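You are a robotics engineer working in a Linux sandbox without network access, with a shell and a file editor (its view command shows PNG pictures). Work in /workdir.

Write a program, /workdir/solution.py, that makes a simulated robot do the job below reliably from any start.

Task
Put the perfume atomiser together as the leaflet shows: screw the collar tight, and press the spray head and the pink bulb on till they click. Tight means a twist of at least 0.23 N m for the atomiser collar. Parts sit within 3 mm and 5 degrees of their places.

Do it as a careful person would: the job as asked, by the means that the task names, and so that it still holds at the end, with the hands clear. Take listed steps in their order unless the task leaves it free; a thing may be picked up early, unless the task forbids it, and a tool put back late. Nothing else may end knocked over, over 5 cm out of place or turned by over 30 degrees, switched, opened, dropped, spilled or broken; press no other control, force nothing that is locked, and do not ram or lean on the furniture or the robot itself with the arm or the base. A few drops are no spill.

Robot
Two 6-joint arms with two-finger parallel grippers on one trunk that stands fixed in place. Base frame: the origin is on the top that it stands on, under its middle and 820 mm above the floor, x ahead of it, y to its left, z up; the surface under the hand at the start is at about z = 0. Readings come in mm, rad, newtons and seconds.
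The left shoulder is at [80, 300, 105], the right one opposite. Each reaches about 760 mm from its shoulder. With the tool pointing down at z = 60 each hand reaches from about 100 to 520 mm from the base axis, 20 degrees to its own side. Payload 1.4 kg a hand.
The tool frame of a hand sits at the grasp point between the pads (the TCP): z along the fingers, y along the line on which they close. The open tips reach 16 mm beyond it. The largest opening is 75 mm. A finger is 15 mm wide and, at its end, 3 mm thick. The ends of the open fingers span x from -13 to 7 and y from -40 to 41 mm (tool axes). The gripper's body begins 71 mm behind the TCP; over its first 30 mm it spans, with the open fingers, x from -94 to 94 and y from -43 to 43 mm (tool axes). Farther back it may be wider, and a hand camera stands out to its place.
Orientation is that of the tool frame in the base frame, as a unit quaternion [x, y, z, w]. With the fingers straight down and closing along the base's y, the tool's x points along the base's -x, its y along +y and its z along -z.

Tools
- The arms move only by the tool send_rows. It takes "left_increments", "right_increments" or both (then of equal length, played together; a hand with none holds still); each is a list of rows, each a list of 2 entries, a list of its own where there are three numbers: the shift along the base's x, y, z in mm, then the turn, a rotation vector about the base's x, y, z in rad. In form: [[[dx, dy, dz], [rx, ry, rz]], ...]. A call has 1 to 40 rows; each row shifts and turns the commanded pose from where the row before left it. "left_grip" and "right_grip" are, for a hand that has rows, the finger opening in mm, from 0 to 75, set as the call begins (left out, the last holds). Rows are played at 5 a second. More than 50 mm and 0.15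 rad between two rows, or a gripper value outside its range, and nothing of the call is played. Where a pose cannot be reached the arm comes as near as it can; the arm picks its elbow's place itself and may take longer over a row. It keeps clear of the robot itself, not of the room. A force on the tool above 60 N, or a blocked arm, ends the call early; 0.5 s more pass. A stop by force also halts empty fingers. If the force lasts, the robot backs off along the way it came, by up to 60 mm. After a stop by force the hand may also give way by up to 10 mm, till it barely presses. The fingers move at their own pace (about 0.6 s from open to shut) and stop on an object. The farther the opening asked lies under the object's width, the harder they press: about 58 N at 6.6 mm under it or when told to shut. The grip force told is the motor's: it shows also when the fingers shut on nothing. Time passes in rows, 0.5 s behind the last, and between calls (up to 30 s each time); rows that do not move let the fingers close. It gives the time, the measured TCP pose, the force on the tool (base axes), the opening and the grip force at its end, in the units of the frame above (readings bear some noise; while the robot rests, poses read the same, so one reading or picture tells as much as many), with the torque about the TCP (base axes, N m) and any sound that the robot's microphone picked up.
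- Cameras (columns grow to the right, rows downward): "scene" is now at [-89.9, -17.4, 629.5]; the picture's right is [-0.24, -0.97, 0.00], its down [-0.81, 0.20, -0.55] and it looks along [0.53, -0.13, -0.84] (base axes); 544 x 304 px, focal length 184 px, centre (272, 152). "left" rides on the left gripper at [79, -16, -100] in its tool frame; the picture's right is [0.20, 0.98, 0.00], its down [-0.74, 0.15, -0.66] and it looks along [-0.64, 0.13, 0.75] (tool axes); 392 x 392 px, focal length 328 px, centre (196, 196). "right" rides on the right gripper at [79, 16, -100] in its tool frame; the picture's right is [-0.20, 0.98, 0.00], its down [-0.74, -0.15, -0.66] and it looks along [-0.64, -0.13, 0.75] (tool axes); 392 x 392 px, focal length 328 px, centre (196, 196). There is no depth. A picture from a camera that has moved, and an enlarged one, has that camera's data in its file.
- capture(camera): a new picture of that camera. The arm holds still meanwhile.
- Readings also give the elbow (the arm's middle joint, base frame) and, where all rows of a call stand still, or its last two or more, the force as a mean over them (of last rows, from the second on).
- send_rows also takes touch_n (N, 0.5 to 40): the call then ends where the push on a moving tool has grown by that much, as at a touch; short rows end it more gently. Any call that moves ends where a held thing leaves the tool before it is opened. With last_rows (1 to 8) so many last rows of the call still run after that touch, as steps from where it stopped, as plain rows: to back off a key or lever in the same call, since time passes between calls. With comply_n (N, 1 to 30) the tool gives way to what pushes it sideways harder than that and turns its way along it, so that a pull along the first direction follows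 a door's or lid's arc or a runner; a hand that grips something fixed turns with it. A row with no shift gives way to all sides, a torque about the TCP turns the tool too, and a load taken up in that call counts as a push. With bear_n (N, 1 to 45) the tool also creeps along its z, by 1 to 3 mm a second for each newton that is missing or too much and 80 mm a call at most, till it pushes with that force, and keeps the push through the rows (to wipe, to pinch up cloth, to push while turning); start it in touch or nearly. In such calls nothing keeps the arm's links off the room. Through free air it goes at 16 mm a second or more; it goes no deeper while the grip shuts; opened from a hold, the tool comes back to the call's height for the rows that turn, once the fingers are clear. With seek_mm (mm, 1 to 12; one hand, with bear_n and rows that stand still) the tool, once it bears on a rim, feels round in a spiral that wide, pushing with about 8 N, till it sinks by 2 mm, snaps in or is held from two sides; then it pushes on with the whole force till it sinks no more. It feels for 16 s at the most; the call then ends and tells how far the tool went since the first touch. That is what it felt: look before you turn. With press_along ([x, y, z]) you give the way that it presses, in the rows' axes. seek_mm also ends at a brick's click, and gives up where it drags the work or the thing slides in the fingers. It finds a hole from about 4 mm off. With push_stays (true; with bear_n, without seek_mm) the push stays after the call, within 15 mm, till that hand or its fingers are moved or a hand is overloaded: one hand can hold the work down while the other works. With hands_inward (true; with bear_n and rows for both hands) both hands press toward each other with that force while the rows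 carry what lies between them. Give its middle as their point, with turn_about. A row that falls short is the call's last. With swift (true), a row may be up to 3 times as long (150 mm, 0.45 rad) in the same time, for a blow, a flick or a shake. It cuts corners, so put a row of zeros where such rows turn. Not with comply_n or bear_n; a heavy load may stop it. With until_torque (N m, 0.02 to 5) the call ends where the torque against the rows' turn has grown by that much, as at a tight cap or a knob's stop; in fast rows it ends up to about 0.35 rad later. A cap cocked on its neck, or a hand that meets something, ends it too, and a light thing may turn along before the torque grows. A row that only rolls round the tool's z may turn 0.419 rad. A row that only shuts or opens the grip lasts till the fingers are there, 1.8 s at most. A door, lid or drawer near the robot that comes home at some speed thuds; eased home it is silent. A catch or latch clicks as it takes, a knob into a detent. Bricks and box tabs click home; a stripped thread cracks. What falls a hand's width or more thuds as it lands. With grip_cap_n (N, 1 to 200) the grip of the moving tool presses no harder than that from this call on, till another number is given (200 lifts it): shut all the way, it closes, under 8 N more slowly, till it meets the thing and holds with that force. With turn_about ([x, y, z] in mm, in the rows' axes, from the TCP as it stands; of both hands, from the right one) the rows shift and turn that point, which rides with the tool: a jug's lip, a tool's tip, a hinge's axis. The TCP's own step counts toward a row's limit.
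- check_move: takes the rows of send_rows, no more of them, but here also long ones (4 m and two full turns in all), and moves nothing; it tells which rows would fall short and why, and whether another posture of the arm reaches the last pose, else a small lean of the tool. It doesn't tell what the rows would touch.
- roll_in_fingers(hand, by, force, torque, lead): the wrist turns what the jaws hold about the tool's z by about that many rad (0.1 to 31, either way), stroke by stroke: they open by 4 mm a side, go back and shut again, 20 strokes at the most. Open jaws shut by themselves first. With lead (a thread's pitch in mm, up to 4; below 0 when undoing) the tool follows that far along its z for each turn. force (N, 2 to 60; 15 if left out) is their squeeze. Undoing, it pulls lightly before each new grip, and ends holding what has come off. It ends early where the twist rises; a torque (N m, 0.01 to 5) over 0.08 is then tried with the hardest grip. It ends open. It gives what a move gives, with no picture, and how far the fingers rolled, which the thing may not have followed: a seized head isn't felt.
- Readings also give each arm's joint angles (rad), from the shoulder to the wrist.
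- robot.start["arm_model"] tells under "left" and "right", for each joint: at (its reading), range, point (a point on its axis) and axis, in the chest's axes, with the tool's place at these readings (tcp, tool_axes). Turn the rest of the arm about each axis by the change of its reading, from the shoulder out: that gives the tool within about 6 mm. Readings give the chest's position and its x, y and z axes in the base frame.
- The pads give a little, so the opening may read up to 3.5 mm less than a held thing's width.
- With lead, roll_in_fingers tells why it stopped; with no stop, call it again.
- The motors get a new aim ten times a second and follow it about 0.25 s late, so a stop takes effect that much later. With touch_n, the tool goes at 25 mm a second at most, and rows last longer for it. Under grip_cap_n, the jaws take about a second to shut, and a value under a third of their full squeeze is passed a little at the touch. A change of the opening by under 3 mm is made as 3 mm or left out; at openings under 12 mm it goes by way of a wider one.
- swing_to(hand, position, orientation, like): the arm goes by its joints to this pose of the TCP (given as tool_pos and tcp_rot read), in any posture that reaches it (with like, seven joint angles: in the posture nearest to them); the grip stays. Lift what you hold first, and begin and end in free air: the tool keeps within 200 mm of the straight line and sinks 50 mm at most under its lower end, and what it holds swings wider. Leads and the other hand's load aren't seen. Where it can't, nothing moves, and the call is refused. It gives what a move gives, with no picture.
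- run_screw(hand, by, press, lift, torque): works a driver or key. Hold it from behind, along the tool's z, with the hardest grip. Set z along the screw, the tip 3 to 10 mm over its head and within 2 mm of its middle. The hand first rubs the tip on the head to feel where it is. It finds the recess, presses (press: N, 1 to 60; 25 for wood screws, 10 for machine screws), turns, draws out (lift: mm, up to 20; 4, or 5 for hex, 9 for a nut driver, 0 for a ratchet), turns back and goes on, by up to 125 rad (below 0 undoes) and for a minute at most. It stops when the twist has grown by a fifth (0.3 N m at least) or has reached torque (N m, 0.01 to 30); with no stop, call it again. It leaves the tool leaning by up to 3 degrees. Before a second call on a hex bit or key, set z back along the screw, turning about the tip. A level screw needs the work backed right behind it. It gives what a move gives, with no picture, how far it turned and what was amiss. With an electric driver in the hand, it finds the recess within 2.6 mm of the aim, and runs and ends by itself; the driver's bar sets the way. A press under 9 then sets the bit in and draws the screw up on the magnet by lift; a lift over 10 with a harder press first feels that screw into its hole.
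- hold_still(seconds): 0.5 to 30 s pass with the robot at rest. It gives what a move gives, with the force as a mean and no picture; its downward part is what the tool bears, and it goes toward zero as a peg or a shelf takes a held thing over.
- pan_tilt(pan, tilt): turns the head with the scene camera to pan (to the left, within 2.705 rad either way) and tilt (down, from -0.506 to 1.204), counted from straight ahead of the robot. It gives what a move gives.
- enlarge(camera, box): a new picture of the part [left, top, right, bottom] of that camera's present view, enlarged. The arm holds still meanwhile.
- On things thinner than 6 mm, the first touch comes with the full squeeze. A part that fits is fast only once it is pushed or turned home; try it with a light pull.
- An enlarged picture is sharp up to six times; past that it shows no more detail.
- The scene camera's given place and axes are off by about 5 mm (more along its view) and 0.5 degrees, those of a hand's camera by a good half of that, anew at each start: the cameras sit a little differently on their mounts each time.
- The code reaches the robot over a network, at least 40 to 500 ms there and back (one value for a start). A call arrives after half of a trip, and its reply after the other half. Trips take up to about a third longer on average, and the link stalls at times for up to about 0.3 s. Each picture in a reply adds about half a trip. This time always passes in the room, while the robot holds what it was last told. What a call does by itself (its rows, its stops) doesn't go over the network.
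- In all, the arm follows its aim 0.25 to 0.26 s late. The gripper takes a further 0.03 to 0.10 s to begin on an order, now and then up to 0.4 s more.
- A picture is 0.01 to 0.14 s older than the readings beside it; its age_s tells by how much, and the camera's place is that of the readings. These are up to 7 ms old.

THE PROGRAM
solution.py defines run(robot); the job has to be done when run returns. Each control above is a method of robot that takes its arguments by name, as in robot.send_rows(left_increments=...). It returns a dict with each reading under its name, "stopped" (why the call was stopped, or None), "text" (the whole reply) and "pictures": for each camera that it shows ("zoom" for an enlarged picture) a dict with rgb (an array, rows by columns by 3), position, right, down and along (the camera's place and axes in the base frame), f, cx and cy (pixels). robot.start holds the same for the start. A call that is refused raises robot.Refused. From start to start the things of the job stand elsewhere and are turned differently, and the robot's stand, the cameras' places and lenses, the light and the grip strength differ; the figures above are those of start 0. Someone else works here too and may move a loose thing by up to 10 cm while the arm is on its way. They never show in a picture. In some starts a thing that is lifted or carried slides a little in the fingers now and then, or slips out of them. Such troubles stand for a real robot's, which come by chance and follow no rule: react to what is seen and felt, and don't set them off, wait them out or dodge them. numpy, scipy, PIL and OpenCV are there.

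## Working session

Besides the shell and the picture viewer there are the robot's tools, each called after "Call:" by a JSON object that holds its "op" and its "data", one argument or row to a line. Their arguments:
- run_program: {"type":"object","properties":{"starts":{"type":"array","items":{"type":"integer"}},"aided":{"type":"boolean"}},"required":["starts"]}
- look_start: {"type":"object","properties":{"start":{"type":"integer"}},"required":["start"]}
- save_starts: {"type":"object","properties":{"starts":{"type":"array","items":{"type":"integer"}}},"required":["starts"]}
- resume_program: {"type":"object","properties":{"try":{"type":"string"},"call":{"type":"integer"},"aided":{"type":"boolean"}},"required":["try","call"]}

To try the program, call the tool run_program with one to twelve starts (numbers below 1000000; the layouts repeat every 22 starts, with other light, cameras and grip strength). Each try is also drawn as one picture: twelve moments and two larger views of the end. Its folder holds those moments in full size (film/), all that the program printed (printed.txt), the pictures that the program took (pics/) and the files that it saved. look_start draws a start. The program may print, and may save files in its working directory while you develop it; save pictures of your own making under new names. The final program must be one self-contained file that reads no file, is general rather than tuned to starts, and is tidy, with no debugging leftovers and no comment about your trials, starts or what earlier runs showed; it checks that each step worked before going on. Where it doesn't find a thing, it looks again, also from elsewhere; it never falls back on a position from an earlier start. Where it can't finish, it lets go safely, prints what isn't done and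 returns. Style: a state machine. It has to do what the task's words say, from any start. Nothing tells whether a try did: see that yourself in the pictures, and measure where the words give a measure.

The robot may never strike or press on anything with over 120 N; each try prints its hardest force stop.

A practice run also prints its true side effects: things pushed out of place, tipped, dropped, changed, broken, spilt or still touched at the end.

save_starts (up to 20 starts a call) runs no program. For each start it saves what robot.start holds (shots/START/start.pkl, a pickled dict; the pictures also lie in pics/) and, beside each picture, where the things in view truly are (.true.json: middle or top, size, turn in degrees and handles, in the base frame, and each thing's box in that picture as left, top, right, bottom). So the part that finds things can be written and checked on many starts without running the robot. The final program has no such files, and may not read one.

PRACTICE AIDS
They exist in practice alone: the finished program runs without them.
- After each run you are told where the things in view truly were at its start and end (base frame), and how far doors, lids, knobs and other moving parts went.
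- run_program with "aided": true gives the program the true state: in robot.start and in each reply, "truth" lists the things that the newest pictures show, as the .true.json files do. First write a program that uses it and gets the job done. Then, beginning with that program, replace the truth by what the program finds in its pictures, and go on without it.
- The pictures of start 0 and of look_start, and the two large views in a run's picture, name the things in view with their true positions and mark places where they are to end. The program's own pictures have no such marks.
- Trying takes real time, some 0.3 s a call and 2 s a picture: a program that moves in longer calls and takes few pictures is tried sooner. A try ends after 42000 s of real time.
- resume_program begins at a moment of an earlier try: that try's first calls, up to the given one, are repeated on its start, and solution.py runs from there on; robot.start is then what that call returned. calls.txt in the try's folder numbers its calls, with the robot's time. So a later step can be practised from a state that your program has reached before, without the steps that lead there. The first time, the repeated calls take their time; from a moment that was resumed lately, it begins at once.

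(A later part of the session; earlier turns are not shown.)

Call:
{"op": "run_program", "data": {
  "starts": [127,222,223,224,225,226,227,228,235,241,234,239],
  "aided": true
}}

```text
start 127: the program ran to its end; ended at 898 s after 472 calls; force stops 0; side effects: none; picture: runs/044_start127/film.png
truly, at the start (base frame, mm): cut glass flacon middle [280.0, -99.0, 39.0], turned 1.0 degrees; atomiser collar middle [270.0, -336.0, 12.0], turned -98.0 degrees; spray head middle [211.0, -327.0, 27.0], turned -98.0 degrees; atomiser bulb middle [233.0, -395.0, 38.0], turned -98.0 degrees; hot roller middle [361.0, 308.0, 25.0], turned 87.0 degrees; nail lamp button middle [513.0, -297.0, 104.0], slid to -0.0 (shut 0.0, open 3.0); cleaner start button middle [440.0, 394.0, 20.0], slid to -0.0 (shut 0.0, open 3.0); hair dryer middle [331.0, 219.0, 31.0], turned -93.0 degrees; nail lamp middle [496.0, -241.0, 48.0], turned -93.0 degrees; roller heater lid middle [519.0, 194.0, 97.0], turned to -0.0 degrees (shut 0.0, open 95.0); ultrasonic cleaner lid middle [514.0, 439.0, 94.0], turned to -0.0 degrees (shut 0.0, open 100.0); roller heater middle [520.0, 194.0, 30.0], turned -93.0 degrees; atomiser parts board middle [257.0, -258.0, 28.0], turned -98.0 degrees; hair dryer cord middle [575.0, 337.0, 51.0]; ultrasonic cleaner middle [510.0, 440.0, 43.0], turned -93.0 degrees; toothbrush charger middle [511.0, -422.0, 12.0], turned -93.0 degrees
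truly, at the end (base frame, mm): cut glass flacon middle [283.0, -119.0, 39.0], turned -34.0 degrees; dip tube middle [283.0, -119.0, 61.0], turned -122.0 degrees; atomiser collar middle [283.0, -119.0, 75.0], turned -69.0 degrees; spray head middle [279.0, -124.0, 103.0], turned -31.0 degrees; atomiser bulb middle [281.0, -118.0, 133.0], turned -2.0 degrees; atomiser parts board middle [258.0, -259.0, 28.0], turned -98.0 degrees; curling wand switch middle [229.0, -536.0, 40.0], turned to -0.0 degrees (shut 0.0, open 50.0); rechargeable cell middle [334.0, -543.0, 4.0], turned -73.0 degrees; curling wand middle [228.0, -636.0, 14.0], turned -93.0 degrees; curling wand cord middle [498.0, -468.0, 44.0]; toothbrush charger middle [511.0, -422.0, 12.0], turned -93.0 degrees; hair dryer middle [331.0, 219.0, 31.0], turned -93.0 degrees; sprung minus contact middle [458.0, -559.0, 19.0], slid to -0.0 (shut 0.0, open 4.0); nail lamp middle [496.0, -241.0, 48.0], turned -93.0 degrees; roller heater lid middle [519.0, 194.0, 97.0], turned to -0.0 degrees (shut 0.0, open 95.0); battery charger middle [471.0, -560.0, 9.0], turned -93.0 degrees
truly, parts that move: nail lamp button slides from 0 (shut) to 3 (open) mm: -0 at the start, -0 to -0 on the way, -0 at the end; cleaner start button slides from 0 (shut) to 3 (open) mm: -0 at the start, -0 to -0 on the way, -0 at the end; roller heater lid turns from 0 (shut) to 95 (open) degrees: -0 at the start, -0 to -0 on the way, -0 at the end; ultrasonic cleaner lid turns from 0 (shut) to 100 (open) degrees: -0 at the start, -0 to -0 on the way, -0 at the end; roller heater switch turns from 0 (shut) to 50 (open) degrees: -0 at the start, -0 to -0 on the way, -0 at the end; curling wand switch turns from 0 (shut) to 50 (open) degrees: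 -0 at the start, -0 to -0 on the way, -0 at the end; wax heat dial turns from 0 (shut) to 140 (open) degrees: 0 at the start, 0 to 0 on the way, 0 at the end; hair dryer switch turns from 0 (shut) to 50 (open) degrees: -0 at the start, -0 to -0 on the way, -0 at the end
The atomiser is put together.

start 222: the program ran to its end; ended at 746 s after 379 calls; force stops 0; side effects: none; picture: runs/044_start222/film.png
truly, at the start (base frame, mm): cut glass flacon middle [343.0, -34.0, 43.0], turned 150.0 degrees; atomiser collar middle [254.0, -235.0, 12.0], turned 2.0 degrees; spray head middle [305.0, -302.0, 29.0], turned -80.0 degrees; atomiser bulb middle [351.0, -366.0, 41.0], turned -80.0 degrees; roller heater lid middle [459.0, 280.0, 95.0], turned to -0.0 degrees (shut 0.0, open 95.0); roller heater middle [459.0, 280.0, 29.0], turned -80.0 degrees; roller heater switch middle [403.0, 194.0, 22.0], turned to -0.0 degrees (shut 0.0, open 50.0); atomiser parts board middle [331.0, -214.0, 30.0], turned -80.0 degrees; hot roller middle [279.0, 356.0, 24.0], turned 100.0 degrees; hair dryer cord middle [482.0, 432.0, 49.0]; hair dryer middle [270.0, 263.0, 30.0], turned -80.0 degrees; curling wand cord middle [585.0, -370.0, 43.0]; toothbrush charger middle [588.0, -322.0, 11.0], turned -80.0 degrees; rechargeable cell middle [443.0, -480.0, 2.0], turned -60.0 degrees; ultrasonic cleaner lid middle [399.0, 518.0, 93.0], turned to -0.0 degrees (shut 0.0, open 100.0); nail lamp middle [533.0, -149.0, 46.0], turned -80.0 degrees
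truly, at the end (base frame, mm): cut glass flacon middle [313.0, -67.0, 43.0], turned -27.0 degrees; dip tube middle [314.0, -67.0, 66.0], turned 109.0 degrees; atomiser collar middle [313.0, -67.0, 82.0], turned -98.0 degrees; spray head middle [311.0, -73.0, 114.0], turned -28.0 degrees; atomiser bulb middle [314.0, -68.0, 147.0], turned -26.0 degrees; curling wand switch middle [339.0, -496.0, 38.0], turned to -0.0 degrees (shut 0.0, open 50.0); curling wand middle [360.0, -594.0, 12.0], turned -80.0 degrees; atomiser parts board middle [331.0, -213.0, 30.0], turned -80.0 degrees; rechargeable cell middle [443.0, -480.0, 2.0], turned -60.0 degrees; roller heater lid middle [459.0, 280.0, 95.0], turned to -0.0 degrees (shut 0.0, open 95.0); roller heater plug middle [579.0, 366.0, 254.0], turned -80.0 degrees; hair dryer middle [270.0, 263.0, 30.0], turned -80.0 degrees; roller heater switch middle [403.0, 194.0, 22.0], turned to -0.0 degrees (shut 0.0, open 50.0); hot roller middle [279.0, 356.0, 24.0], turned 100.0 degrees; roller drawer middle [106.0, -463.0, -128.0], slid to 33.2 (shut 0.0, open 240.0); hair dryer plug middle [566.0, 445.0, 254.0], turned -80.0 degrees
truly, parts that move: roller heater lid turns from 0 (shut) to 95 (open) degrees: -0 at the start, -0 to -0 on the way, -0 at the end; roller heater switch turns from 0 (shut) to 50 (open) degrees: -0 at the start, -0 to -0 on the way, -0 at the end; ultrasonic cleaner lid turns from 0 (shut) to 100 (open) degrees: -0 at the start, -0 to -0 on the way, -0 at the end; wax heat dial turns from 0 (shut) to 140 (open) degrees: 0 at the start, 0 to 0 on the way, 0 at the end; nail lamp button slides from 0 (shut) to 3 (open) mm: -0 at the start, -0 to -0 on the way, -0 at the end; curling wand switch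 turns from 0 (shut) to 50 (open) degrees: -0 at the start, -0 to -0 on the way, -0 at the end; hair dryer switch turns from 0 (shut) to 50 (open) degrees: -0 at the start, -0 to -0 on the way, -0 at the end; cleaner start button slides from 0 (shut) to 3 (open) mm: -0 at the start, -0 to -0 on the way, -0 at the end
The atomiser is put together.

start 223: the program ran to its end; ended at 768 s after 387 calls; force stops 0; side effects: none; picture: runs/044_start223/film.png
truly, at the start (base frame, mm): cut glass flacon middle [287.0, -33.0, 42.0], turned -154.0 degrees; atomiser collar middle [227.0, -268.0, 16.0], turned 90.0 degrees; spray head middle [257.0, -318.0, 32.0], turned -97.0 degrees; atomiser bulb middle [282.0, -388.0, 44.0], turned -97.0 degrees; hair dryer switch middle [380.0, 267.0, 46.0], turned to -0.0 degrees (shut 0.0, open 50.0); hot roller middle [391.0, 323.0, 29.0], turned 86.0 degrees; hair dryer middle [361.0, 235.0, 35.0], turned -94.0 degrees; nail lamp button middle [537.0, -283.0, 108.0], slid to -0.0 (shut 0.0, open 3.0); atomiser parts board middle [304.0, -244.0, 33.0], turned -97.0 degrees; cleaner start button middle [471.0, 408.0, 24.0], slid to -0.0 (shut 0.0, open 3.0); roller heater lid middle [548.0, 208.0, 100.0], turned to -0.0 degrees (shut 0.0, open 95.0); nail lamp middle [520.0, -226.0, 51.0], turned -94.0 degrees; roller heater middle [549.0, 208.0, 34.0], turned -94.0 degrees; toothbrush charger middle [533.0, -408.0, 16.0], turned -94.0 degrees; curling wand cord middle [520.0, -453.0, 48.0]; hair dryer cord middle [606.0, 350.0, 54.0]
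truly, at the end (base frame, mm): cut glass flacon middle [322.0, -111.0, 45.0], turned -170.0 degrees; dip tube middle [322.0, -111.0, 68.0], turned -107.0 degrees; atomiser collar middle [322.0, -111.0, 83.0], turned -93.0 degrees; spray head middle [321.0, -105.0, 112.0], turned -170.0 degrees; atomiser bulb middle [322.0, -111.0, 144.0], turned -39.0 degrees; curling wand switch middle [250.0, -519.0, 43.0], turned to -0.0 degrees (shut 0.0, open 50.0); atomiser parts board middle [305.0, -244.0, 33.0], turned -97.0 degrees; rechargeable cell middle [355.0, -527.0, 7.0], turned -74.0 degrees; curling wand middle [249.0, -619.0, 17.0], turned -94.0 degrees; hair dryer middle [361.0, 235.0, 35.0], turned -94.0 degrees; curling wand cord middle [520.0, -453.0, 48.0]; sprung minus contact middle [479.0, -544.0, 23.0], slid to -0.0 (shut 0.0, open 4.0); battery charger middle [492.0, -545.0, 13.0], turned -94.0 degrees; toothbrush charger middle [533.0, -408.0, 16.0], turned -94.0 degrees; lavender oil bottle pump middle [352.0, -711.0, 156.0], slid to -0.0 (shut 0.0, open 14.0); roller heater lid middle [548.0, 208.0, 100.0], turned to -0.0 degrees (shut 0.0, open 95.0)
truly, parts that move: hair dryer switch turns from 0 (shut) to 50 (open) degrees: -0 at the start, -0 to -0 on the way, -0 at the end; nail lamp button slides from 0 (shut) to 3 (open) mm: -0 at the start, -0 to -0 on the way, -0 at the end; cleaner start button slides from 0 (shut) to 3 (open) mm: -0 at the start, -0 to -0 on the way, -0 at the end; roller heater lid turns from 0 (shut) to 95 (open) degrees: -0 at the start, -0 to -0 on the way, -0 at the end; curling wand switch turns from 0 (shut) to 50 (open) degrees: -0 at the start, -0 to -0 on the way, -0 at the end; wax heat dial turns from 0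 (shut) to 140 (open) degrees: 0 at the start, 0 to 0 on the way, 0 at the end; roller heater switch turns from 0 (shut) to 50 (open) degrees: -0 at the start, -0 to -0 on the way, -0 at the end; ultrasonic cleaner lid turns from 0 (shut) to 100 (open) degrees: -0 at the start, -0 to -0 on the way, -0 at the end
The atomiser is put together.

start 224: the program ran to its end; ended at 848 s after 409 calls; force stops 0; side effects: none; picture: runs/044_start224/film.png
truly, at the start (base frame, mm): cut glass flacon middle [291.0, -146.0, 49.0], turned -153.0 degrees; atomiser bulb middle [379.0, -271.0, 47.0], turned -76.0 degrees; roller heater switch middle [422.0, 276.0, 27.0], turned to -0.0 degrees (shut 0.0, open 50.0); roller heater lid middle [476.0, 363.0, 100.0], turned to -0.0 degrees (shut 0.0, open 95.0); roller heater middle [477.0, 363.0, 34.0], turned -79.0 degrees; rechargeable cell middle [476.0, -397.0, 7.0], turned -59.0 degrees; hair dryer middle [288.0, 342.0, 34.0], turned -79.0 degrees; curling wand middle [396.0, -513.0, 17.0], turned -79.0 degrees; wax warmer middle [510.0, 140.0, 36.0], turned -79.0 degrees; atomiser parts board middle [346.0, -116.0, 36.0], turned -76.0 degrees; curling wand cord middle [616.0, -284.0, 48.0]; wax warmer cord middle [623.0, 234.0, 82.0]; sprung minus contact middle [600.0, -383.0, 23.0], slid to -0.0 (shut 0.0, open 4.0); hair dryer cord middle [496.0, 515.0, 54.0]; toothbrush charger middle [618.0, -237.0, 16.0], turned -79.0 degrees; battery charger middle [612.0, -380.0, 13.0], turned -79.0 degrees
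truly, at the end (base frame, mm): cut glass flacon middle [290.0, -152.0, 49.0], turned -48.0 degrees; dip tube middle [290.0, -152.0, 73.0], turned 21.0 degrees; atomiser collar middle [290.0, -152.0, 90.0], turned 172.0 degrees; spray head middle [285.0, -157.0, 122.0], turned -48.0 degrees; atomiser bulb middle [290.0, -152.0, 156.0], turned -48.0 degrees; curling wand switch middle [372.0, -416.0, 43.0], turned to -0.0 degrees (shut 0.0, open 50.0); curling wand middle [396.0, -513.0, 17.0], turned -79.0 degrees; rechargeable cell middle [476.0, -397.0, 7.0], turned -59.0 degrees; roller drawer middle [172.0, -381.0, -123.0], slid to 0.0 (shut 0.0, open 240.0); roller heater lid middle [476.0, 363.0, 100.0], turned to -0.0 degrees (shut 0.0, open 95.0); hair dryer middle [288.0, 342.0, 34.0], turned -79.0 degrees; lavender oil bottle pump middle [519.0, -576.0, 155.0], slid to -0.0 (shut 0.0, open 14.0); atomiser parts board middle [346.0, -116.0, 36.0], turned -76.0 degrees; rose face cloth middle [224.0, -687.0, 1.0], its own corners [[358.0, -799.0, 1.0], [339.0, -561.0, 1.0], [98.0, -579.0, 1.0], [117.0, -817.0, 1.0]], 100% lying open; lavender oil bottle middle [525.0, -575.0, 65.0], turned -79.0 degrees; wax warmer middle [510.0, 140.0, 36.0], turned -79.0 degrees
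truly, parts that move: roller heater switch turns from 0 (shut) to 50 (open) degrees: -0 at the start, -0 to -0 on the way, -0 at the end; roller heater lid turns from 0 (shut) to 95 (open) degrees: -0 at the start, -0 to -0 on the way, -0 at the end; sprung minus contact slides from 0 (shut) to 4 (open) mm: -0 at the start, -0 to -0 on the way, -0 at the end; ultrasonic cleaner lid turns from 0 (shut) to 100 (open) degrees: -0 at the start, -0 to -0 on the way, -0 at the end; lavender oil bottle pump slides from 0 (shut) to 14 (open) mm: -0 at the start, -0 to -0 on the way, -0 at the end; curling wand switch turns from 0 (shut) to 50 (open) degrees: -0 at the start, -0 to -0 on the way, -0 at the end; wide middle drawer slides from 0 (shut) to 240 (open) mm: 0 at the start, 0 to 0 on the way, 0 at the end; wax heat dial turns from 0 (shut) to 140 (open) degrees: 0 at the start, 0 to 0 on the way, 0 at the end
The atomiser is put together.

start 225: the program ran to its end; ended at 235 s after 97 calls; force stops 0; side effects: none; picture: runs/044_start225/film.png
truly, at the start (base frame, mm): cut glass flacon middle [285.0, -150.0, 35.0], turned -9.0 degrees; atomiser collar middle [351.0, 21.0, 5.0], turned -142.0 degrees; atomiser bulb middle [279.0, -298.0, 34.0], turned -97.0 degrees; hair dryer switch middle [397.0, 359.0, 38.0], turned to -0.0 degrees (shut 0.0, open 50.0); hair dryer middle [378.0, 327.0, 27.0], turned -95.0 degrees; hot roller middle [409.0, 415.0, 21.0], turned 85.0 degrees; curling wand cord middle [526.0, -364.0, 40.0]; roller heater lid middle [565.0, 297.0, 92.0], turned to -0.0 degrees (shut 0.0, open 95.0); toothbrush charger middle [540.0, -318.0, 8.0], turned -95.0 degrees; rechargeable cell middle [360.0, -435.0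, -1.0], turned -75.0 degrees; roller heater middle [565.0, 297.0, 26.0], turned -95.0 degrees; atomiser parts board middle [302.0, -160.0, 24.0], turned -97.0 degrees; sprung minus contact middle [483.0, -454.0, 15.0], slid to -0.0 (shut 0.0, open 4.0); battery charger middle [496.0, -455.0, 5.0], turned -95.0 degrees; nail lamp middle [529.0, -137.0, 43.0], turned -95.0 degrees; wax heat dial middle [449.0, 81.0, 31.0], turned to 0.0 degrees (shut 0.0, open 140.0)
truly, at the end (base frame, mm): cut glass flacon middle [285.0, -150.0, 35.0], turned -9.0 degrees; dip tube middle [285.0, -149.0, 57.0], turned -102.0 degrees; sealing ring middle [283.0, -151.0, 95.0], turned -179.0 degrees; atomiser collar middle [352.0, 22.0, 5.0], turned -142.0 degrees; atomiser bulb middle [279.0, -298.0, 34.0], turned -97.0 degrees; hair dryer switch middle [397.0, 359.0, 38.0], turned to -0.0 degrees (shut 0.0, open 50.0); hair dryer middle [378.0, 327.0, 27.0], turned -95.0 degrees; curling wand switch middle [255.0, -425.0, 35.0], turned to -0.0 degrees (shut 0.0, open 50.0); hot roller middle [409.0, 415.0, 21.0], turned 85.0 degrees; roller heater lid middle [565.0, 297.0, 92.0], turned to -0.0 degrees (shut 0.0, open 95.0); curling wand middle [252.0, -525.0, 9.0], turned -95.0 degrees; roller heater middle [565.0, 297.0, 26.0], turned -95.0 degrees; rechargeable cell middle [360.0, -435.0, -1.0], turned -75.0 degrees; wax heat dial middle [449.0, 81.0, 31.0], turned to 0.0 degrees (shut 0.0, open 140.0); lavender oil bottle pump middle [353.0, -619.0, 148.0], slid to -0.0 (shut 0.0, open 14.0); wax warmer middle [537.0, 73.0, 28.0], turned -95.0 degrees
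truly, parts that move: hair dryer switch turns from 0 (shut) to 50 (open) degrees: -0 at the start, -0 to -0 on the way, -0 at the end; roller heater lid turns from 0 (shut) to 95 (open) degrees: -0 at the start, -0 to -0 on the way, -0 at the end; sprung minus contact slides from 0 (shut) to 4 (open) mm: -0 at the start, -0 to -0 on the way, -0 at the end; wax heat dial turns from 0 (shut) to 140 (open) degrees: 0 at the start, 0 to 0 on the way, 0 at the end; curling wand switch turns from 0 (shut) to 50 (open) degrees: -0 at the start, -0 to -0 on the way, -0 at the end; ultrasonic cleaner lid turns from 0 (shut) to 100 (open) degrees: -0 at the start, -0 to -0 on the way, -0 at the end; roller heater switch turns from 0 (shut) to 50 (open) degrees: -0 at the start, -0 to -0 on the way, -0 at the end; nail lamp button slides from 0 (shut) to 3 (open) mm: -0 at the start, -0 to -0 on the way, -0 at the end
Not finished: the ring cannot be set upright. Still to be fitted: ring, collar, head, bulb.

start 226: the program ran to its end; ended at 251 s after 133 calls; force stops 0; side effects: atom collar is still touched; picture: runs/044_start226/film.png
truly, at the start (base frame, mm): cut glass flacon middle [258.0, -47.0, 36.0], turned 38.0 degrees; spray head middle [316.0, -123.0, 23.0], turned -75.0 degrees; atomiser bulb middle [364.0, -178.0, 35.0], turned -75.0 degrees; curling wand switch middle [346.0, -316.0, 35.0], turned to -0.0 degrees (shut 0.0, open 50.0); rechargeable cell middle [449.0, -294.0, -1.0], turned -57.0 degrees; wax heat dial middle [380.0, 224.0, 31.0], turned to 0.0 degrees (shut 0.0, open 140.0); curling wand middle [373.0, -413.0, 9.0], turned -77.0 degrees; wax warmer middle [466.0, 244.0, 28.0], turned -77.0 degrees; roller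 heater switch middle [373.0, 377.0, 19.0], turned to -0.0 degrees (shut 0.0, open 50.0); roller heater lid middle [425.0, 465.0, 92.0], turned to -0.0 degrees (shut 0.0, open 95.0); wax warmer cord middle [575.0, 341.0, 74.0]; sprung minus contact middle [573.0, -275.0, 15.0], slid to -0.0 (shut 0.0, open 4.0); lavender oil bottle pump middle [498.0, -472.0, 147.0], slid to -0.0 (shut 0.0, open 14.0); lavender oil bottle middle [504.0, -470.0, 57.0], turned -77.0 degrees; roller heater middle [425.0, 465.0, 26.0], turned -77.0 degrees; battery charger middle [585.0, -273.0, 5.0], turned -77.0 degrees
truly, at the end (base frame, mm): cut glass flacon middle [272.0, -46.0, 36.0], turned 38.0 degrees; atomiser collar middle [385.0, -44.0, 15.0], turned 59.0 degrees; spray head middle [316.0, -122.0, 23.0], turned -75.0 degrees; atomiser bulb middle [364.0, -178.0, 35.0], turned -75.0 degrees; atomiser parts board middle [333.0, -38.0, 24.0], turned -75.0 degrees; wax heat dial middle [380.0, 224.0, 31.0], turned to 0.0 degrees (shut 0.0, open 140.0); wax warmer middle [466.0, 244.0, 28.0], turned -77.0 degrees; roller heater switch middle [373.0, 377.0, 19.0], turned to -0.0 degrees (shut 0.0, open 50.0); roller heater lid middle [425.0, 465.0, 92.0], turned to -0.0 degrees (shut 0.0, open 95.0); nail lamp middle [522.0, 41.0, 43.0], turned -77.0 degrees; wax warmer cord middle [575.0, 341.0, 74.0]; toothbrush charger middle [586.0, -129.0, 8.0], turned -77.0 degrees; roller heater middle [425.0, 465.0, 26.0], turned -77.0 degrees; wax warmer plug middle [591.0, 334.0, 251.0], turned -77.0 degrees; curling wand cord middle [586.0, -177.0, 40.0]; rechargeable cell middle [449.0, -294.0, -1.0], turned -57.0 degrees
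truly, parts that move: curling wand switch turns from 0 (shut) to 50 (open) degrees: -0 at the start, -0 to -0 on the way, -0 at the end; wax heat dial turns from 0 (shut) to 140 (open) degrees: 0 at the start, 0 to 0 on the way, 0 at the end; roller heater switch turns from 0 (shut) to 50 (open) degrees: -0 at the start, -0 to -0 on the way, -0 at the end; roller heater lid turns from 0 (shut) to 95 (open) degrees: -0 at the start, -0 to -0 on the way, -0 at the end; sprung minus contact slides from 0 (shut) to 4 (open) mm: -0 at the start, -0 to -0 on the way, -0 at the end; lavender oil bottle pump slides from 0 (shut) to 14 (open) mm: -0 at the start, -0 to -0 on the way, -0 at the end; hair dryer switch turns from 0 (shut) to 50 (open) degrees: -0 at the start, -0 to -0 on the way, -0 at the end; nail lamp button slides from 0 (shut) to 3 (open) mm: -0 at the start, -0 to -0 on the way, -0 at the end
Not finished: a pose is out of reach. Still to be fitted: collar, head, bulb.

start 227: the program ran to its end; ended at 849 s after 373 calls; force stops 0; side effects: none; picture: runs/044_start227/film.png
truly, at the start (base frame, mm): cut glass flacon middle [270.0, -40.0, 40.0], turned 62.0 degrees; atomiser bulb middle [349.0, -179.0, 38.0], turned -80.0 degrees; curling wand switch middle [338.0, -329.0, 36.0], turned to -0.0 degrees (shut 0.0, open 50.0); wax heat dial middle [395.0, 210.0, 32.0], turned to 0.0 degrees (shut 0.0, open 140.0); wax warmer middle [482.0, 226.0, 30.0], turned -80.0 degrees; roller heater switch middle [393.0, 363.0, 20.0], turned to -0.0 degrees (shut 0.0, open 50.0); rechargeable cell middle [442.0, -311.0, 0.0], turned -60.0 degrees; curling wand middle [360.0, -426.0, 10.0], turned -80.0 degrees; roller heater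 lid middle [449.0, 449.0, 94.0], turned to -0.0 degrees (shut 0.0, open 95.0); wax warmer cord middle [595.0, 318.0, 75.0]; roller heater middle [450.0, 449.0, 27.0], turned -80.0 degrees; sprung minus contact middle [566.0, -298.0, 16.0], slid to -0.0 (shut 0.0, open 4.0); battery charger middle [578.0, -295.0, 6.0], turned -80.0 degrees; curling wand cord middle [583.0, -200.0, 41.0]; lavender oil bottle middle [489.0, -489.0, 59.0], turned -80.0 degrees; wax warmer plug middle [611.0, 310.0, 252.0], turned -80.0 degrees
truly, at the end (base frame, mm): cut glass flacon middle [268.0, -42.0, 40.0], turned -21.0 degrees; dip tube middle [268.0, -43.0, 63.0], turned -178.0 degrees; atomiser collar middle [268.0, -42.0, 79.0], turned 91.0 degrees; spray head middle [266.0, -49.0, 109.0], turned -22.0 degrees; atomiser bulb middle [268.0, -43.0, 142.0], turned -52.0 degrees; curling wand switch middle [338.0, -329.0, 36.0], turned to -0.0 degrees (shut 0.0, open 50.0); curling wand middle [360.0, -426.0, 10.0], turned -80.0 degrees; lavender oil bottle pump middle [482.0, -491.0, 149.0], slid to -0.0 (shut 0.0, open 14.0); rechargeable cell middle [442.0, -311.0, 0.0], turned -60.0 degrees; rose face cloth middle [187.0, -598.0, -5.0], its own corners [[320.0, -712.0, -5.0], [303.0, -473.0, -5.0], [61.0, -489.0, -5.0], [79.0, -727.0, -5.0]], 100% lying open; lavender oil bottle middle [489.0, -489.0, 59.0], turned -80.0 degrees; wax heat dial middle [395.0, 210.0, 32.0], turned to 0.0 degrees (shut 0.0, open 140.0); wax warmer plug middle [611.0, 310.0, 252.0], turned -80.0 degrees; diffuser button middle [548.0, -463.0, 13.0], slid to -0.0 (shut 0.0, open 3.0); roller drawer middle [107.0, -297.0, -130.0], slid to 31.4 (shut 0.0, open 240.0); wax warmer middle [482.0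, 226.0, 30.0], turned -80.0 degrees
truly, parts that move: curling wand switch turns from 0 (shut) to 50 (open) degrees: -0 at the start, -0 to -0 on the way, -0 at the end; wax heat dial turns from 0 (shut) to 140 (open) degrees: 0 at the start, 0 to 0 on the way, 0 at the end; roller heater switch turns from 0 (shut) to 50 (open) degrees: -0 at the start, -0 to -0 on the way, -0 at the end; roller heater lid turns from 0 (shut) to 95 (open) degrees: -0 at the start, -0 to -0 on the way, -0 at the end; sprung minus contact slides from 0 (shut) to 4 (open) mm: -0 at the start, -0 to -0 on the way, -0 at the end; hair dryer switch turns from 0 (shut) to 50 (open) degrees: -0 at the start, -0 to -0 on the way, -0 at the end; lavender oil bottle pump slides from 0 (shut) to 14 (open) mm: -0 at the start, -0 to -0 on the way, -0 at the end; nail lamp button slides from 0 (shut) to 3 (open) mm: -0 at the start, -0 to -0 on the way, -0 at the end
The atomiser is put together.

start 228: the program ran to its end; ended at 988 s after 465 calls; force stops 0; side effects: none; picture: runs/044_start228/film.png
truly, at the start (base frame, mm): cut glass flacon middle [361.0, 12.0, 40.0], turned 168.0 degrees; atomiser collar middle [292.0, -213.0, 10.0], turned -161.0 degrees; spray head middle [338.0, -262.0, 26.0], turned -76.0 degrees; atomiser bulb middle [388.0, -321.0, 38.0], turned -76.0 degrees; roller heater lid middle [440.0, 318.0, 93.0], turned to -0.0 degrees (shut 0.0, open 95.0); roller heater middle [441.0, 318.0, 27.0], turned -76.0 degrees; roller heater switch middle [391.0, 228.0, 20.0], turned to -0.0 degrees (shut 0.0, open 50.0); atomiser parts board middle [357.0, -173.0, 28.0], turned -76.0 degrees; hot roller middle [255.0, 379.0, 22.0], turned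 104.0 degrees; hair dryer middle [254.0, 286.0, 28.0], turned -76.0 degrees; rechargeable cell middle [485.0, -440.0, 0.0], turned -56.0 degrees; wax warmer cord middle [594.0, 198.0, 75.0]; wax warmer middle [487.0, 98.0, 29.0], turned -76.0 degrees; curling wand cord middle [618.0, -319.0, 41.0]; curling wand middle [412.0, -561.0, 10.0], turned -76.0 degrees; toothbrush charger middle [617.0, -271.0, 9.0], turned -76.0 degrees
truly, at the end (base frame, mm): cut glass flacon middle [321.0, -32.0, 40.0], turned -22.0 degrees; dip tube middle [322.0, -32.0, 63.0], turned 79.0 degrees; atomiser collar middle [321.0, -32.0, 79.0], turned -126.0 degrees; spray head middle [319.0, -38.0, 109.0], turned -22.0 degrees; atomiser bulb middle [322.0, -31.0, 142.0], turned -24.0 degrees; curling wand switch middle [383.0, -465.0, 36.0], turned to -0.0 degrees (shut 0.0, open 50.0); curling wand middle [412.0, -561.0, 10.0], turned -76.0 degrees; rechargeable cell middle [485.0, -440.0, 0.0], turned -56.0 degrees; atomiser parts board middle [358.0, -173.0, 28.0], turned -75.0 degrees; roller heater lid middle [440.0, 318.0, 93.0], turned to -0.0 degrees (shut 0.0, open 95.0); hair dryer middle [254.0, 286.0, 28.0], turned -76.0 degrees; roller heater switch middle [391.0, 228.0, 20.0], turned to -0.0 degrees (shut 0.0, open 50.0); roller drawer middle [142.0, -452.0, -130.0], slid to 40.2 (shut 0.0, open 240.0); lavender oil bottle pump middle [538.0, -617.0, 149.0], slid to -0.0 (shut 0.0, open 14.0); hot roller middle [255.0, 379.0, 22.0], turned 104.0 degrees; wax heat dial middle [402.0, 76.0, 32.0], turned to 0.0 degrees (shut 0.0, open 140.0)
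truly, parts that move: roller heater lid turns from 0 (shut) to 95 (open) degrees: -0 at the start, -0 to -0 on the way, -0 at the end; roller heater switch turns from 0 (shut) to 50 (open) degrees: -0 at the start, -0 to -0 on the way, -0 at the end; ultrasonic cleaner lid turns from 0 (shut) to 100 (open) degrees: -0 at the start, -0 to -0 on the way, -0 at the end; curling wand switch turns from 0 (shut) to 50 (open) degrees: -0 at the start, -0 to -0 on the way, -0 at the end; wax heat dial turns from 0 (shut) to 140 (open) degrees: 0 at the start, 0 to 0 on the way, 0 at the end; nail lamp button slides from 0 (shut) to 3 (open) mm: -0 at the start, -0 to -0 on the way, -0 at the end; lavender oil bottle pump slides from 0 (shut) to 14 (open) mm: -0 at the start, -0 to -0 on the way, -0 at the end; hair dryer switch turns from 0 (shut) to 50 (open) degrees: -0 at the start, -0 to -0 on the way, -0 at the end
The atomiser is put together.

start 235: the program ran to its end; ended at 734 s after 370 calls; force stops 0; side effects: none; picture: runs/044_start235/film.png
truly, at the start (base frame, mm): cut glass flacon middle [331.0, -90.0, 37.0], turned -155.0 degrees; atomiser bulb middle [318.0, -256.0, 36.0], turned -84.0 degrees; roller heater switch middle [472.0, 276.0, 19.0], turned to -0.0 degrees (shut 0.0, open 50.0); hair dryer switch middle [371.0, 400.0, 39.0], turned to -0.0 degrees (shut 0.0, open 50.0); hair dryer middle [354.0, 367.0, 27.0], turned -91.0 degrees; roller heater lid middle [542.0, 350.0, 93.0], turned to -0.0 degrees (shut 0.0, open 95.0); rechargeable cell middle [390.0, -395.0, 0.0], turned -71.0 degrees; curling wand cord middle [550.0, -312.0, 40.0]; roller heater middle [543.0, 350.0, 26.0], turned -91.0 degrees; hot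 roller middle [379.0, 457.0, 21.0], turned 89.0 degrees; toothbrush charger middle [561.0, -266.0, 8.0], turned -91.0 degrees; battery charger middle [527.0, -405.0, 5.0], turned -91.0 degrees; curling wand middle [289.0, -492.0, 9.0], turned -91.0 degrees; wax warmer middle [531.0, 125.0, 29.0], turned -91.0 degrees; atomiser parts board middle [307.0, -111.0, 25.0], turned -84.0 degrees; battery charger cord middle [650.0, -356.0, 77.0]
truly, at the end (base frame, mm): cut glass flacon middle [328.0, -91.0, 37.0], turned -33.0 degrees; dip tube middle [328.0, -91.0, 60.0], turned 17.0 degrees; atomiser collar middle [328.0, -91.0, 75.0], turned 9.0 degrees; spray head middle [324.0, -96.0, 104.0], turned -33.0 degrees; atomiser bulb middle [328.0, -91.0, 136.0], turned -54.0 degrees; curling wand switch middle [285.0, -392.0, 36.0], turned to -0.0 degrees (shut 0.0, open 50.0); curling wand middle [289.0, -492.0, 9.0], turned -91.0 degrees; rechargeable cell middle [390.0, -395.0, 0.0], turned -71.0 degrees; lavender oil bottle pump middle [396.0, -579.0, 148.0], slid to -0.0 (shut 0.0, open 14.0); lavender oil bottle middle [403.0, -579.0, 58.0], turned -91.0 degrees; diffuser button middle [466.0, -564.0, 12.0], slid to -0.0 (shut 0.0, open 3.0); battery charger middle [527.0, -405.0, 5.0], turned -91.0 degrees; curling wand cord middle [550.0, -312.0, 40.0]; atomiser parts board middle [308.0, -111.0, 25.0], turned -83.0 degrees; oil diffuser lid middle [537.0, -565.0, 99.0], turned to -0.0 degrees (shut 0.0, open 100.0); wax heat dial middle [443.0, 126.0, 31.0], turned to 0.0 degrees (shut 0.0, open 140.0)
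truly, parts that move: roller heater switch turns from 0 (shut) to 50 (open) degrees: -0 at the start, -0 to -0 on the way, -0 at the end; hair dryer switch turns from 0 (shut) to 50 (open) degrees: -0 at the start, -0 to -0 on the way, -0 at the end; roller heater lid turns from 0 (shut) to 95 (open) degrees: -0 at the start, -0 to -0 on the way, -0 at the end; lavender oil bottle pump slides from 0 (shut) to 14 (open) mm: -0 at the start, -0 to -0 on the way, -0 at the end; curling wand switch turns from 0 (shut) to 50 (open) degrees: -0 at the start, -0 to -0 on the way, -0 at the end; ultrasonic cleaner lid turns from 0 (shut) to 100 (open) degrees: -0 at the start, -0 to -0 on the way, -0 at the end; wax heat dial turns from 0 (shut) to 140 (open) degrees: 0 at the start, 0 to 0 on the way, 0 at the end; cleaner start button slides from 0 (shut) to 3 (open) mm: -0 at the start, -0 to -0 on the way, -0 at the end
The atomiser is put together.

start 241: the program ran to its end; ended at 572 s after 303 calls; force stops 0; side effects: none; picture: runs/044_start241/film.png
truly, at the start (base frame, mm): cut glass flacon middle [345.0, -168.0, 40.0], turned 93.0 degrees; atomiser collar middle [226.0, -69.0, 12.0], turned -58.0 degrees; spray head middle [245.0, -210.0, 27.0], turned -99.0 degrees; atomiser bulb middle [267.0, -280.0, 39.0], turned -99.0 degrees; hair dryer switch middle [403.0, 370.0, 42.0], turned to -0.0 degrees (shut 0.0, open 50.0); hair dryer middle [381.0, 340.0, 30.0], turned -99.0 degrees; curling wand cord middle [481.0, -360.0, 44.0]; toothbrush charger middle [498.0, -315.0, 12.0], turned -99.0 degrees; hot roller middle [419.0, 425.0, 25.0], turned 81.0 degrees; roller heater lid middle [565.0, 297.0, 96.0], turned to -0.0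 degrees (shut 0.0, open 95.0); sprung minus contact middle [432.0, -447.0, 19.0], slid to -0.0 (shut 0.0, open 4.0); rechargeable cell middle [311.0, -419.0, 3.0], turned -79.0 degrees; roller heater middle [566.0, 297.0, 30.0], turned -99.0 degrees; battery charger middle [445.0, -449.0, 9.0], turned -99.0 degrees; toothbrush charger cord middle [599.0, -267.0, 79.0]; nail lamp middle [500.0, -133.0, 47.0], turned -99.0 degrees
truly, at the end (base frame, mm): cut glass flacon middle [255.0, -135.0, 40.0], turned -32.0 degrees; dip tube middle [254.0, -135.0, 62.0], turned 137.0 degrees; atomiser collar middle [255.0, -135.0, 77.0], turned -38.0 degrees; spray head middle [251.0, -140.0, 106.0], turned -34.0 degrees; atomiser bulb middle [254.0, -134.0, 137.0], turned -48.0 degrees; curling wand switch middle [207.0, -402.0, 39.0], turned to -0.0 degrees (shut 0.0, open 50.0); curling wand middle [197.0, -502.0, 13.0], turned -99.0 degrees; rechargeable cell middle [311.0, -419.0, 3.0], turned -79.0 degrees; lavender oil bottle pump middle [291.0, -602.0, 152.0], slid to -0.0 (shut 0.0, open 14.0); lavender oil bottle middle [297.0, -603.0, 61.0], turned -99.0 degrees; sprung minus contact middle [432.0, -447.0, 19.0], slid to -0.0 (shut 0.0, open 4.0); battery charger middle [445.0, -449.0, 9.0], turned -99.0 degrees; curling wand cord middle [481.0, -360.0, 44.0]; oil diffuser lid middle [433.0, -609.0, 103.0], turned to -0.0 degrees (shut 0.0, open 100.0); atomiser parts board middle [294.0, -139.0, 28.0], turned -99.0 degrees; toothbrush charger middle [498.0, -315.0, 12.0], turned -99.0 degrees
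truly, parts that move: hair dryer switch turns from 0 (shut) to 50 (open) degrees: -0 at the start, -0 to -0 on the way, -0 at the end; roller heater lid turns from 0 (shut) to 95 (open) degrees: -0 at the start, -0 to -0 on the way, -0 at the end; sprung minus contact slides from 0 (shut) to 4 (open) mm: -0 at the start, -0 to -0 on the way, -0 at the end; wax heat dial turns from 0 (shut) to 140 (open) degrees: 0 at the start, 0 to 0 on the way, 0 at the end; cleaner start button slides from 0 (shut) to 3 (open) mm: -0 at the start, -0 to -0 on the way, -0 at the end; curling wand switch turns from 0 (shut) to 50 (open) degrees: -0 at the start, -0 to -0 on the way, -0 at the end; ultrasonic cleaner lid turns from 0 (shut) to 100 (open) degrees: -0 at the start, -0 to -0 on the way, -0 at the end; nail lamp button slides from 0 (shut) to 3 (open) mm: -0 at the start, -0 to -0 on the way, -0 at the end
The atomiser is put together.

start 234: the program ran to its end; ended at 956 s after 530 calls; force stops 0; side effects: none; picture: runs/044_start234/film.png
truly, at the start (base frame, mm): cut glass flacon middle [383.0, -100.0, 36.0], turned 161.0 degrees; dip tube middle [329.0, -38.0, 43.0], turned -75.0 degrees; atomiser collar middle [370.0, -187.0, 9.0], turned -75.0 degrees; spray head middle [313.0, -203.0, 24.0], turned -75.0 degrees; atomiser bulb middle [360.0, -256.0, 35.0], turned -75.0 degrees; roller heater switch middle [422.0, 275.0, 21.0], turned to -0.0 degrees (shut 0.0, open 50.0); roller heater lid middle [477.0, 362.0, 94.0], turned to -0.0 degrees (shut 0.0, open 95.0); roller heater middle [478.0, 362.0, 27.0], turned -80.0 degrees; hair dryer switch middle [300.0, 378.0, 40.0], turned to -0.0 degrees (shut 0.0, open 50.0);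 rechargeable cell middle [467.0, -398.0, 1.0], turned -60.0 degrees; hair dryer middle [288.0, 343.0, 28.0], turned -80.0 degrees; wax heat dial middle [421.0, 123.0, 32.0], turned to 0.0 degrees (shut 0.0, open 140.0); hot roller middle [297.0, 436.0, 22.0], turned 100.0 degrees; wax warmer middle [508.0, 138.0, 30.0], turned -80.0 degrees; curling wand middle [386.0, -513.0, 11.0], turned -80.0 degrees; atomiser parts board middle [328.0, -121.0, 25.0], turned -75.0 degrees
truly, at the end (base frame, mm): cut glass flacon middle [266.0, -136.0, 36.0], turned -31.0 degrees; dip tube middle [266.0, -137.0, 58.0], turned -20.0 degrees; atomiser collar middle [266.0, -136.0, 72.0], turned -151.0 degrees; spray head middle [263.0, -142.0, 100.0], turned -29.0 degrees; atomiser bulb middle [266.0, -136.0, 130.0], turned -42.0 degrees; curling wand switch middle [363.0, -416.0, 37.0], turned to -0.0 degrees (shut 0.0, open 50.0); curling wand middle [386.0, -513.0, 11.0], turned -80.0 degrees; rechargeable cell middle [467.0, -398.0, 1.0], turned -60.0 degrees; lavender oil bottle pump middle [508.0, -578.0, 149.0], slid to -0.0 (shut 0.0, open 14.0); roller heater lid middle [477.0, 362.0, 94.0], turned to -0.0 degrees (shut 0.0, open 95.0); atomiser parts board middle [328.0, -120.0, 25.0], turned -75.0 degrees; hair dryer switch middle [300.0, 378.0, 40.0], turned to -0.0 degrees (shut 0.0, open 50.0); wax warmer plug middle [637.0, 223.0, 252.0], turned -80.0 degrees; hair dryer middle [288.0, 343.0, 28.0], turned -80.0 degrees; wax heat dial middle [421.0, 123.0, 32.0], turned to 0.0 degrees (shut 0.0, open 140.0); lavender oil bottle middle [514.0, -577.0, 59.0], turned -80.0 degrees
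truly, parts that move: roller heater switch turns from 0 (shut) to 50 (open) degrees: -0 at the start, -0 to -0 on the way, -0 at the end; roller heater lid turns from 0 (shut) to 95 (open) degrees: -0 at the start, -0 to -0 on the way, -0 at the end; hair dryer switch turns from 0 (shut) to 50 (open) degrees: -0 at the start, -0 to -0 on the way, -0 at the end; wax heat dial turns from 0 (shut) to 140 (open) degrees: 0 at the start, 0 to 0 on the way, 0 at the end; curling wand switch turns from 0 (shut) to 50 (open) degrees: -0 at the start, -0 to -0 on the way, -0 at the end; sprung minus contact slides from 0 (shut) to 4 (open) mm: -0 at the start, -0 to -0 on the way, -0 at the end; lavender oil bottle pump slides from 0 (shut) to 14 (open) mm: -0 at the start, -0 to -0 on the way, -0 at the end
The atomiser is put together.

start 239: the simulator could not run this start; take another
```

```bash
cd /workdir && ls runs | tail -12 | tr '\n' ' '; rm -rf runs/044_start239; ./sm 044 800
```

```text
043_start123 044_start127 044_start222 044_start223 044_start224 044_start225 044_start226 044_start227 044_start228 044_start234 044_start235 044_start241 044_start127 [38]carry0.00 Et5 s0.2 Er6 s-0.0 [112]stand_up overview [154]stand_up Ec1 Ec5 s4.6 s3.4 s2.3 s1.6 s0.4 s-0.0 [286]carry0.96 [318]twist T0.49/-0.52 s-0.6 Eh7 <snap> s-0.9y0.4 Eb6 <snap> s-0.3 [471]finish
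044_start222 [40]carry0.00 Et4 s0.7 Er5 s0.7 Ec6 s5.3 s4.0 s2.9 s1.9 s0.8 s0.2 [225]carry-2.60 [242]carry0.77 [274]twist T0.52/-0.48 s-0.2 Eh6 <snap> s-0.5y-2.4 Eb11 <snap> s1.2 [378]finish
044_start223 [40]carry0.00 Et6 s0.5 Er5 s-0.2 Ec5 s6.3 s4.9 s3.9 s3.1 s2.0 s1.0 s0.2 [241]carry-2.60 [258]carry-1.91 [290]twist T0.49/-0.46 s-0.0 Eh7 <snap> s-1.2y4.1 Eb7 <snap> s1.0 [386]finish
044_start224 Et14 s0.2 Er7 s0.4 [95]stand_up overview [138]stand_up Ec9 s5.6 s4.7 s3.5 s2.5 s1.5 s0.5 s-0.0 [278]carry-2.60 [312]twist T0.52/-0.53 s-0.4 Eh8 <snap> s-0.5y-2.0 Eb10 <snap> s0.9 [408]finish
044_start225 Et5 s0.6 Er3 s16.6(0.49) [91]stand_up 
  [91]!stand_up:the ring cannot be reached [92]stand_up 
  [92]!stand_up:the ring cannot be reached [93]stand_up 
  [93]!stand_up:the ring cannot be reached [94]stand_up 
  [94]!stand_up:the ring cannot be reached [95]stand_up
044_start226 [40]carry0.00 Et6 s1.9 Er13 s1.4 [108]stand_up 
  [117]!put_away:there is no place to set the collar down 
  [120]!enter:a pose is out of reach 
  [123]!enter:a pose is out of reach 
  [126]!enter:a pose is out of reach 
  [129]!enter:a pose is out of reach 
  [132]!enter:a pose is out of reach
044_start227 Et6 s0.4 Er5 s0.5 [95]stand_up see(0.34) 
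  [98]!stand_up:the collar is not where it was expected overview [115]stand_up Ec6 s4.2 s3.0 s1.7 s0.5 s0.2 [239]carry-0.65 [271]twist T0.54/-0.44 s-0.2 Eh4 <snap> s-1.1y-6.7 Eb5 <snap> s0.6 [372]finish
044_start228 [40]carry0.00 Et5 s-0.5 Er14 s0.1 [111]stand_up overview [166]stand_up Ec1 Ec6 s6.9 s5.8 s4.5 s3.5 s2.2 s1.0 s0.6 [321]carry-1.49 [352]twist T0.52/-0.42 s0.2 Eh8 <snap> s-0.5y-0.2 Eb1 Eb6 <snap> s1.4 [464]finish
044_start234 [40]carry0.00 Et5 s0.6 Er1 Er5 s-0.7 Ec5 s6.2 s4.9 s3.9 s3.3 s2.1 s1.0 s0.1 [252]carry-1.08 [284]twist T0.48/-0.48 s-1.3 Eh5 <snap> s-0.9y-0.3 Eb-0 Eb2 Eb1 Eb1 Eb1 Eb6 <snap> s0.8 [529]finish
044_start235 Et7 s-0.0 Er5 s-0.8 Ec6 s4.2 s3.1 s2.1 s0.9 s-0.0 [185]carry-2.60 [207]carry-1.16 [237]twist T0.48/-0.44 s-0.6 Eh6 <snap> s-1.1y0.3 Eb1 Eb1 Eb7 <snap> s0.4 [369]finish
044_start241 [40]carry0.00 Et13 s0.5 Er6 s-0.4 Ec6 s4.1 s3.1 s1.8 s0.8 s0.0 [186]carry-1.65 [218]twist T0.46/-0.46 s-0.0 Eh7 <snap> s-1.4y-2.5 Eb6 <snap> s0.3 [302]finish
```

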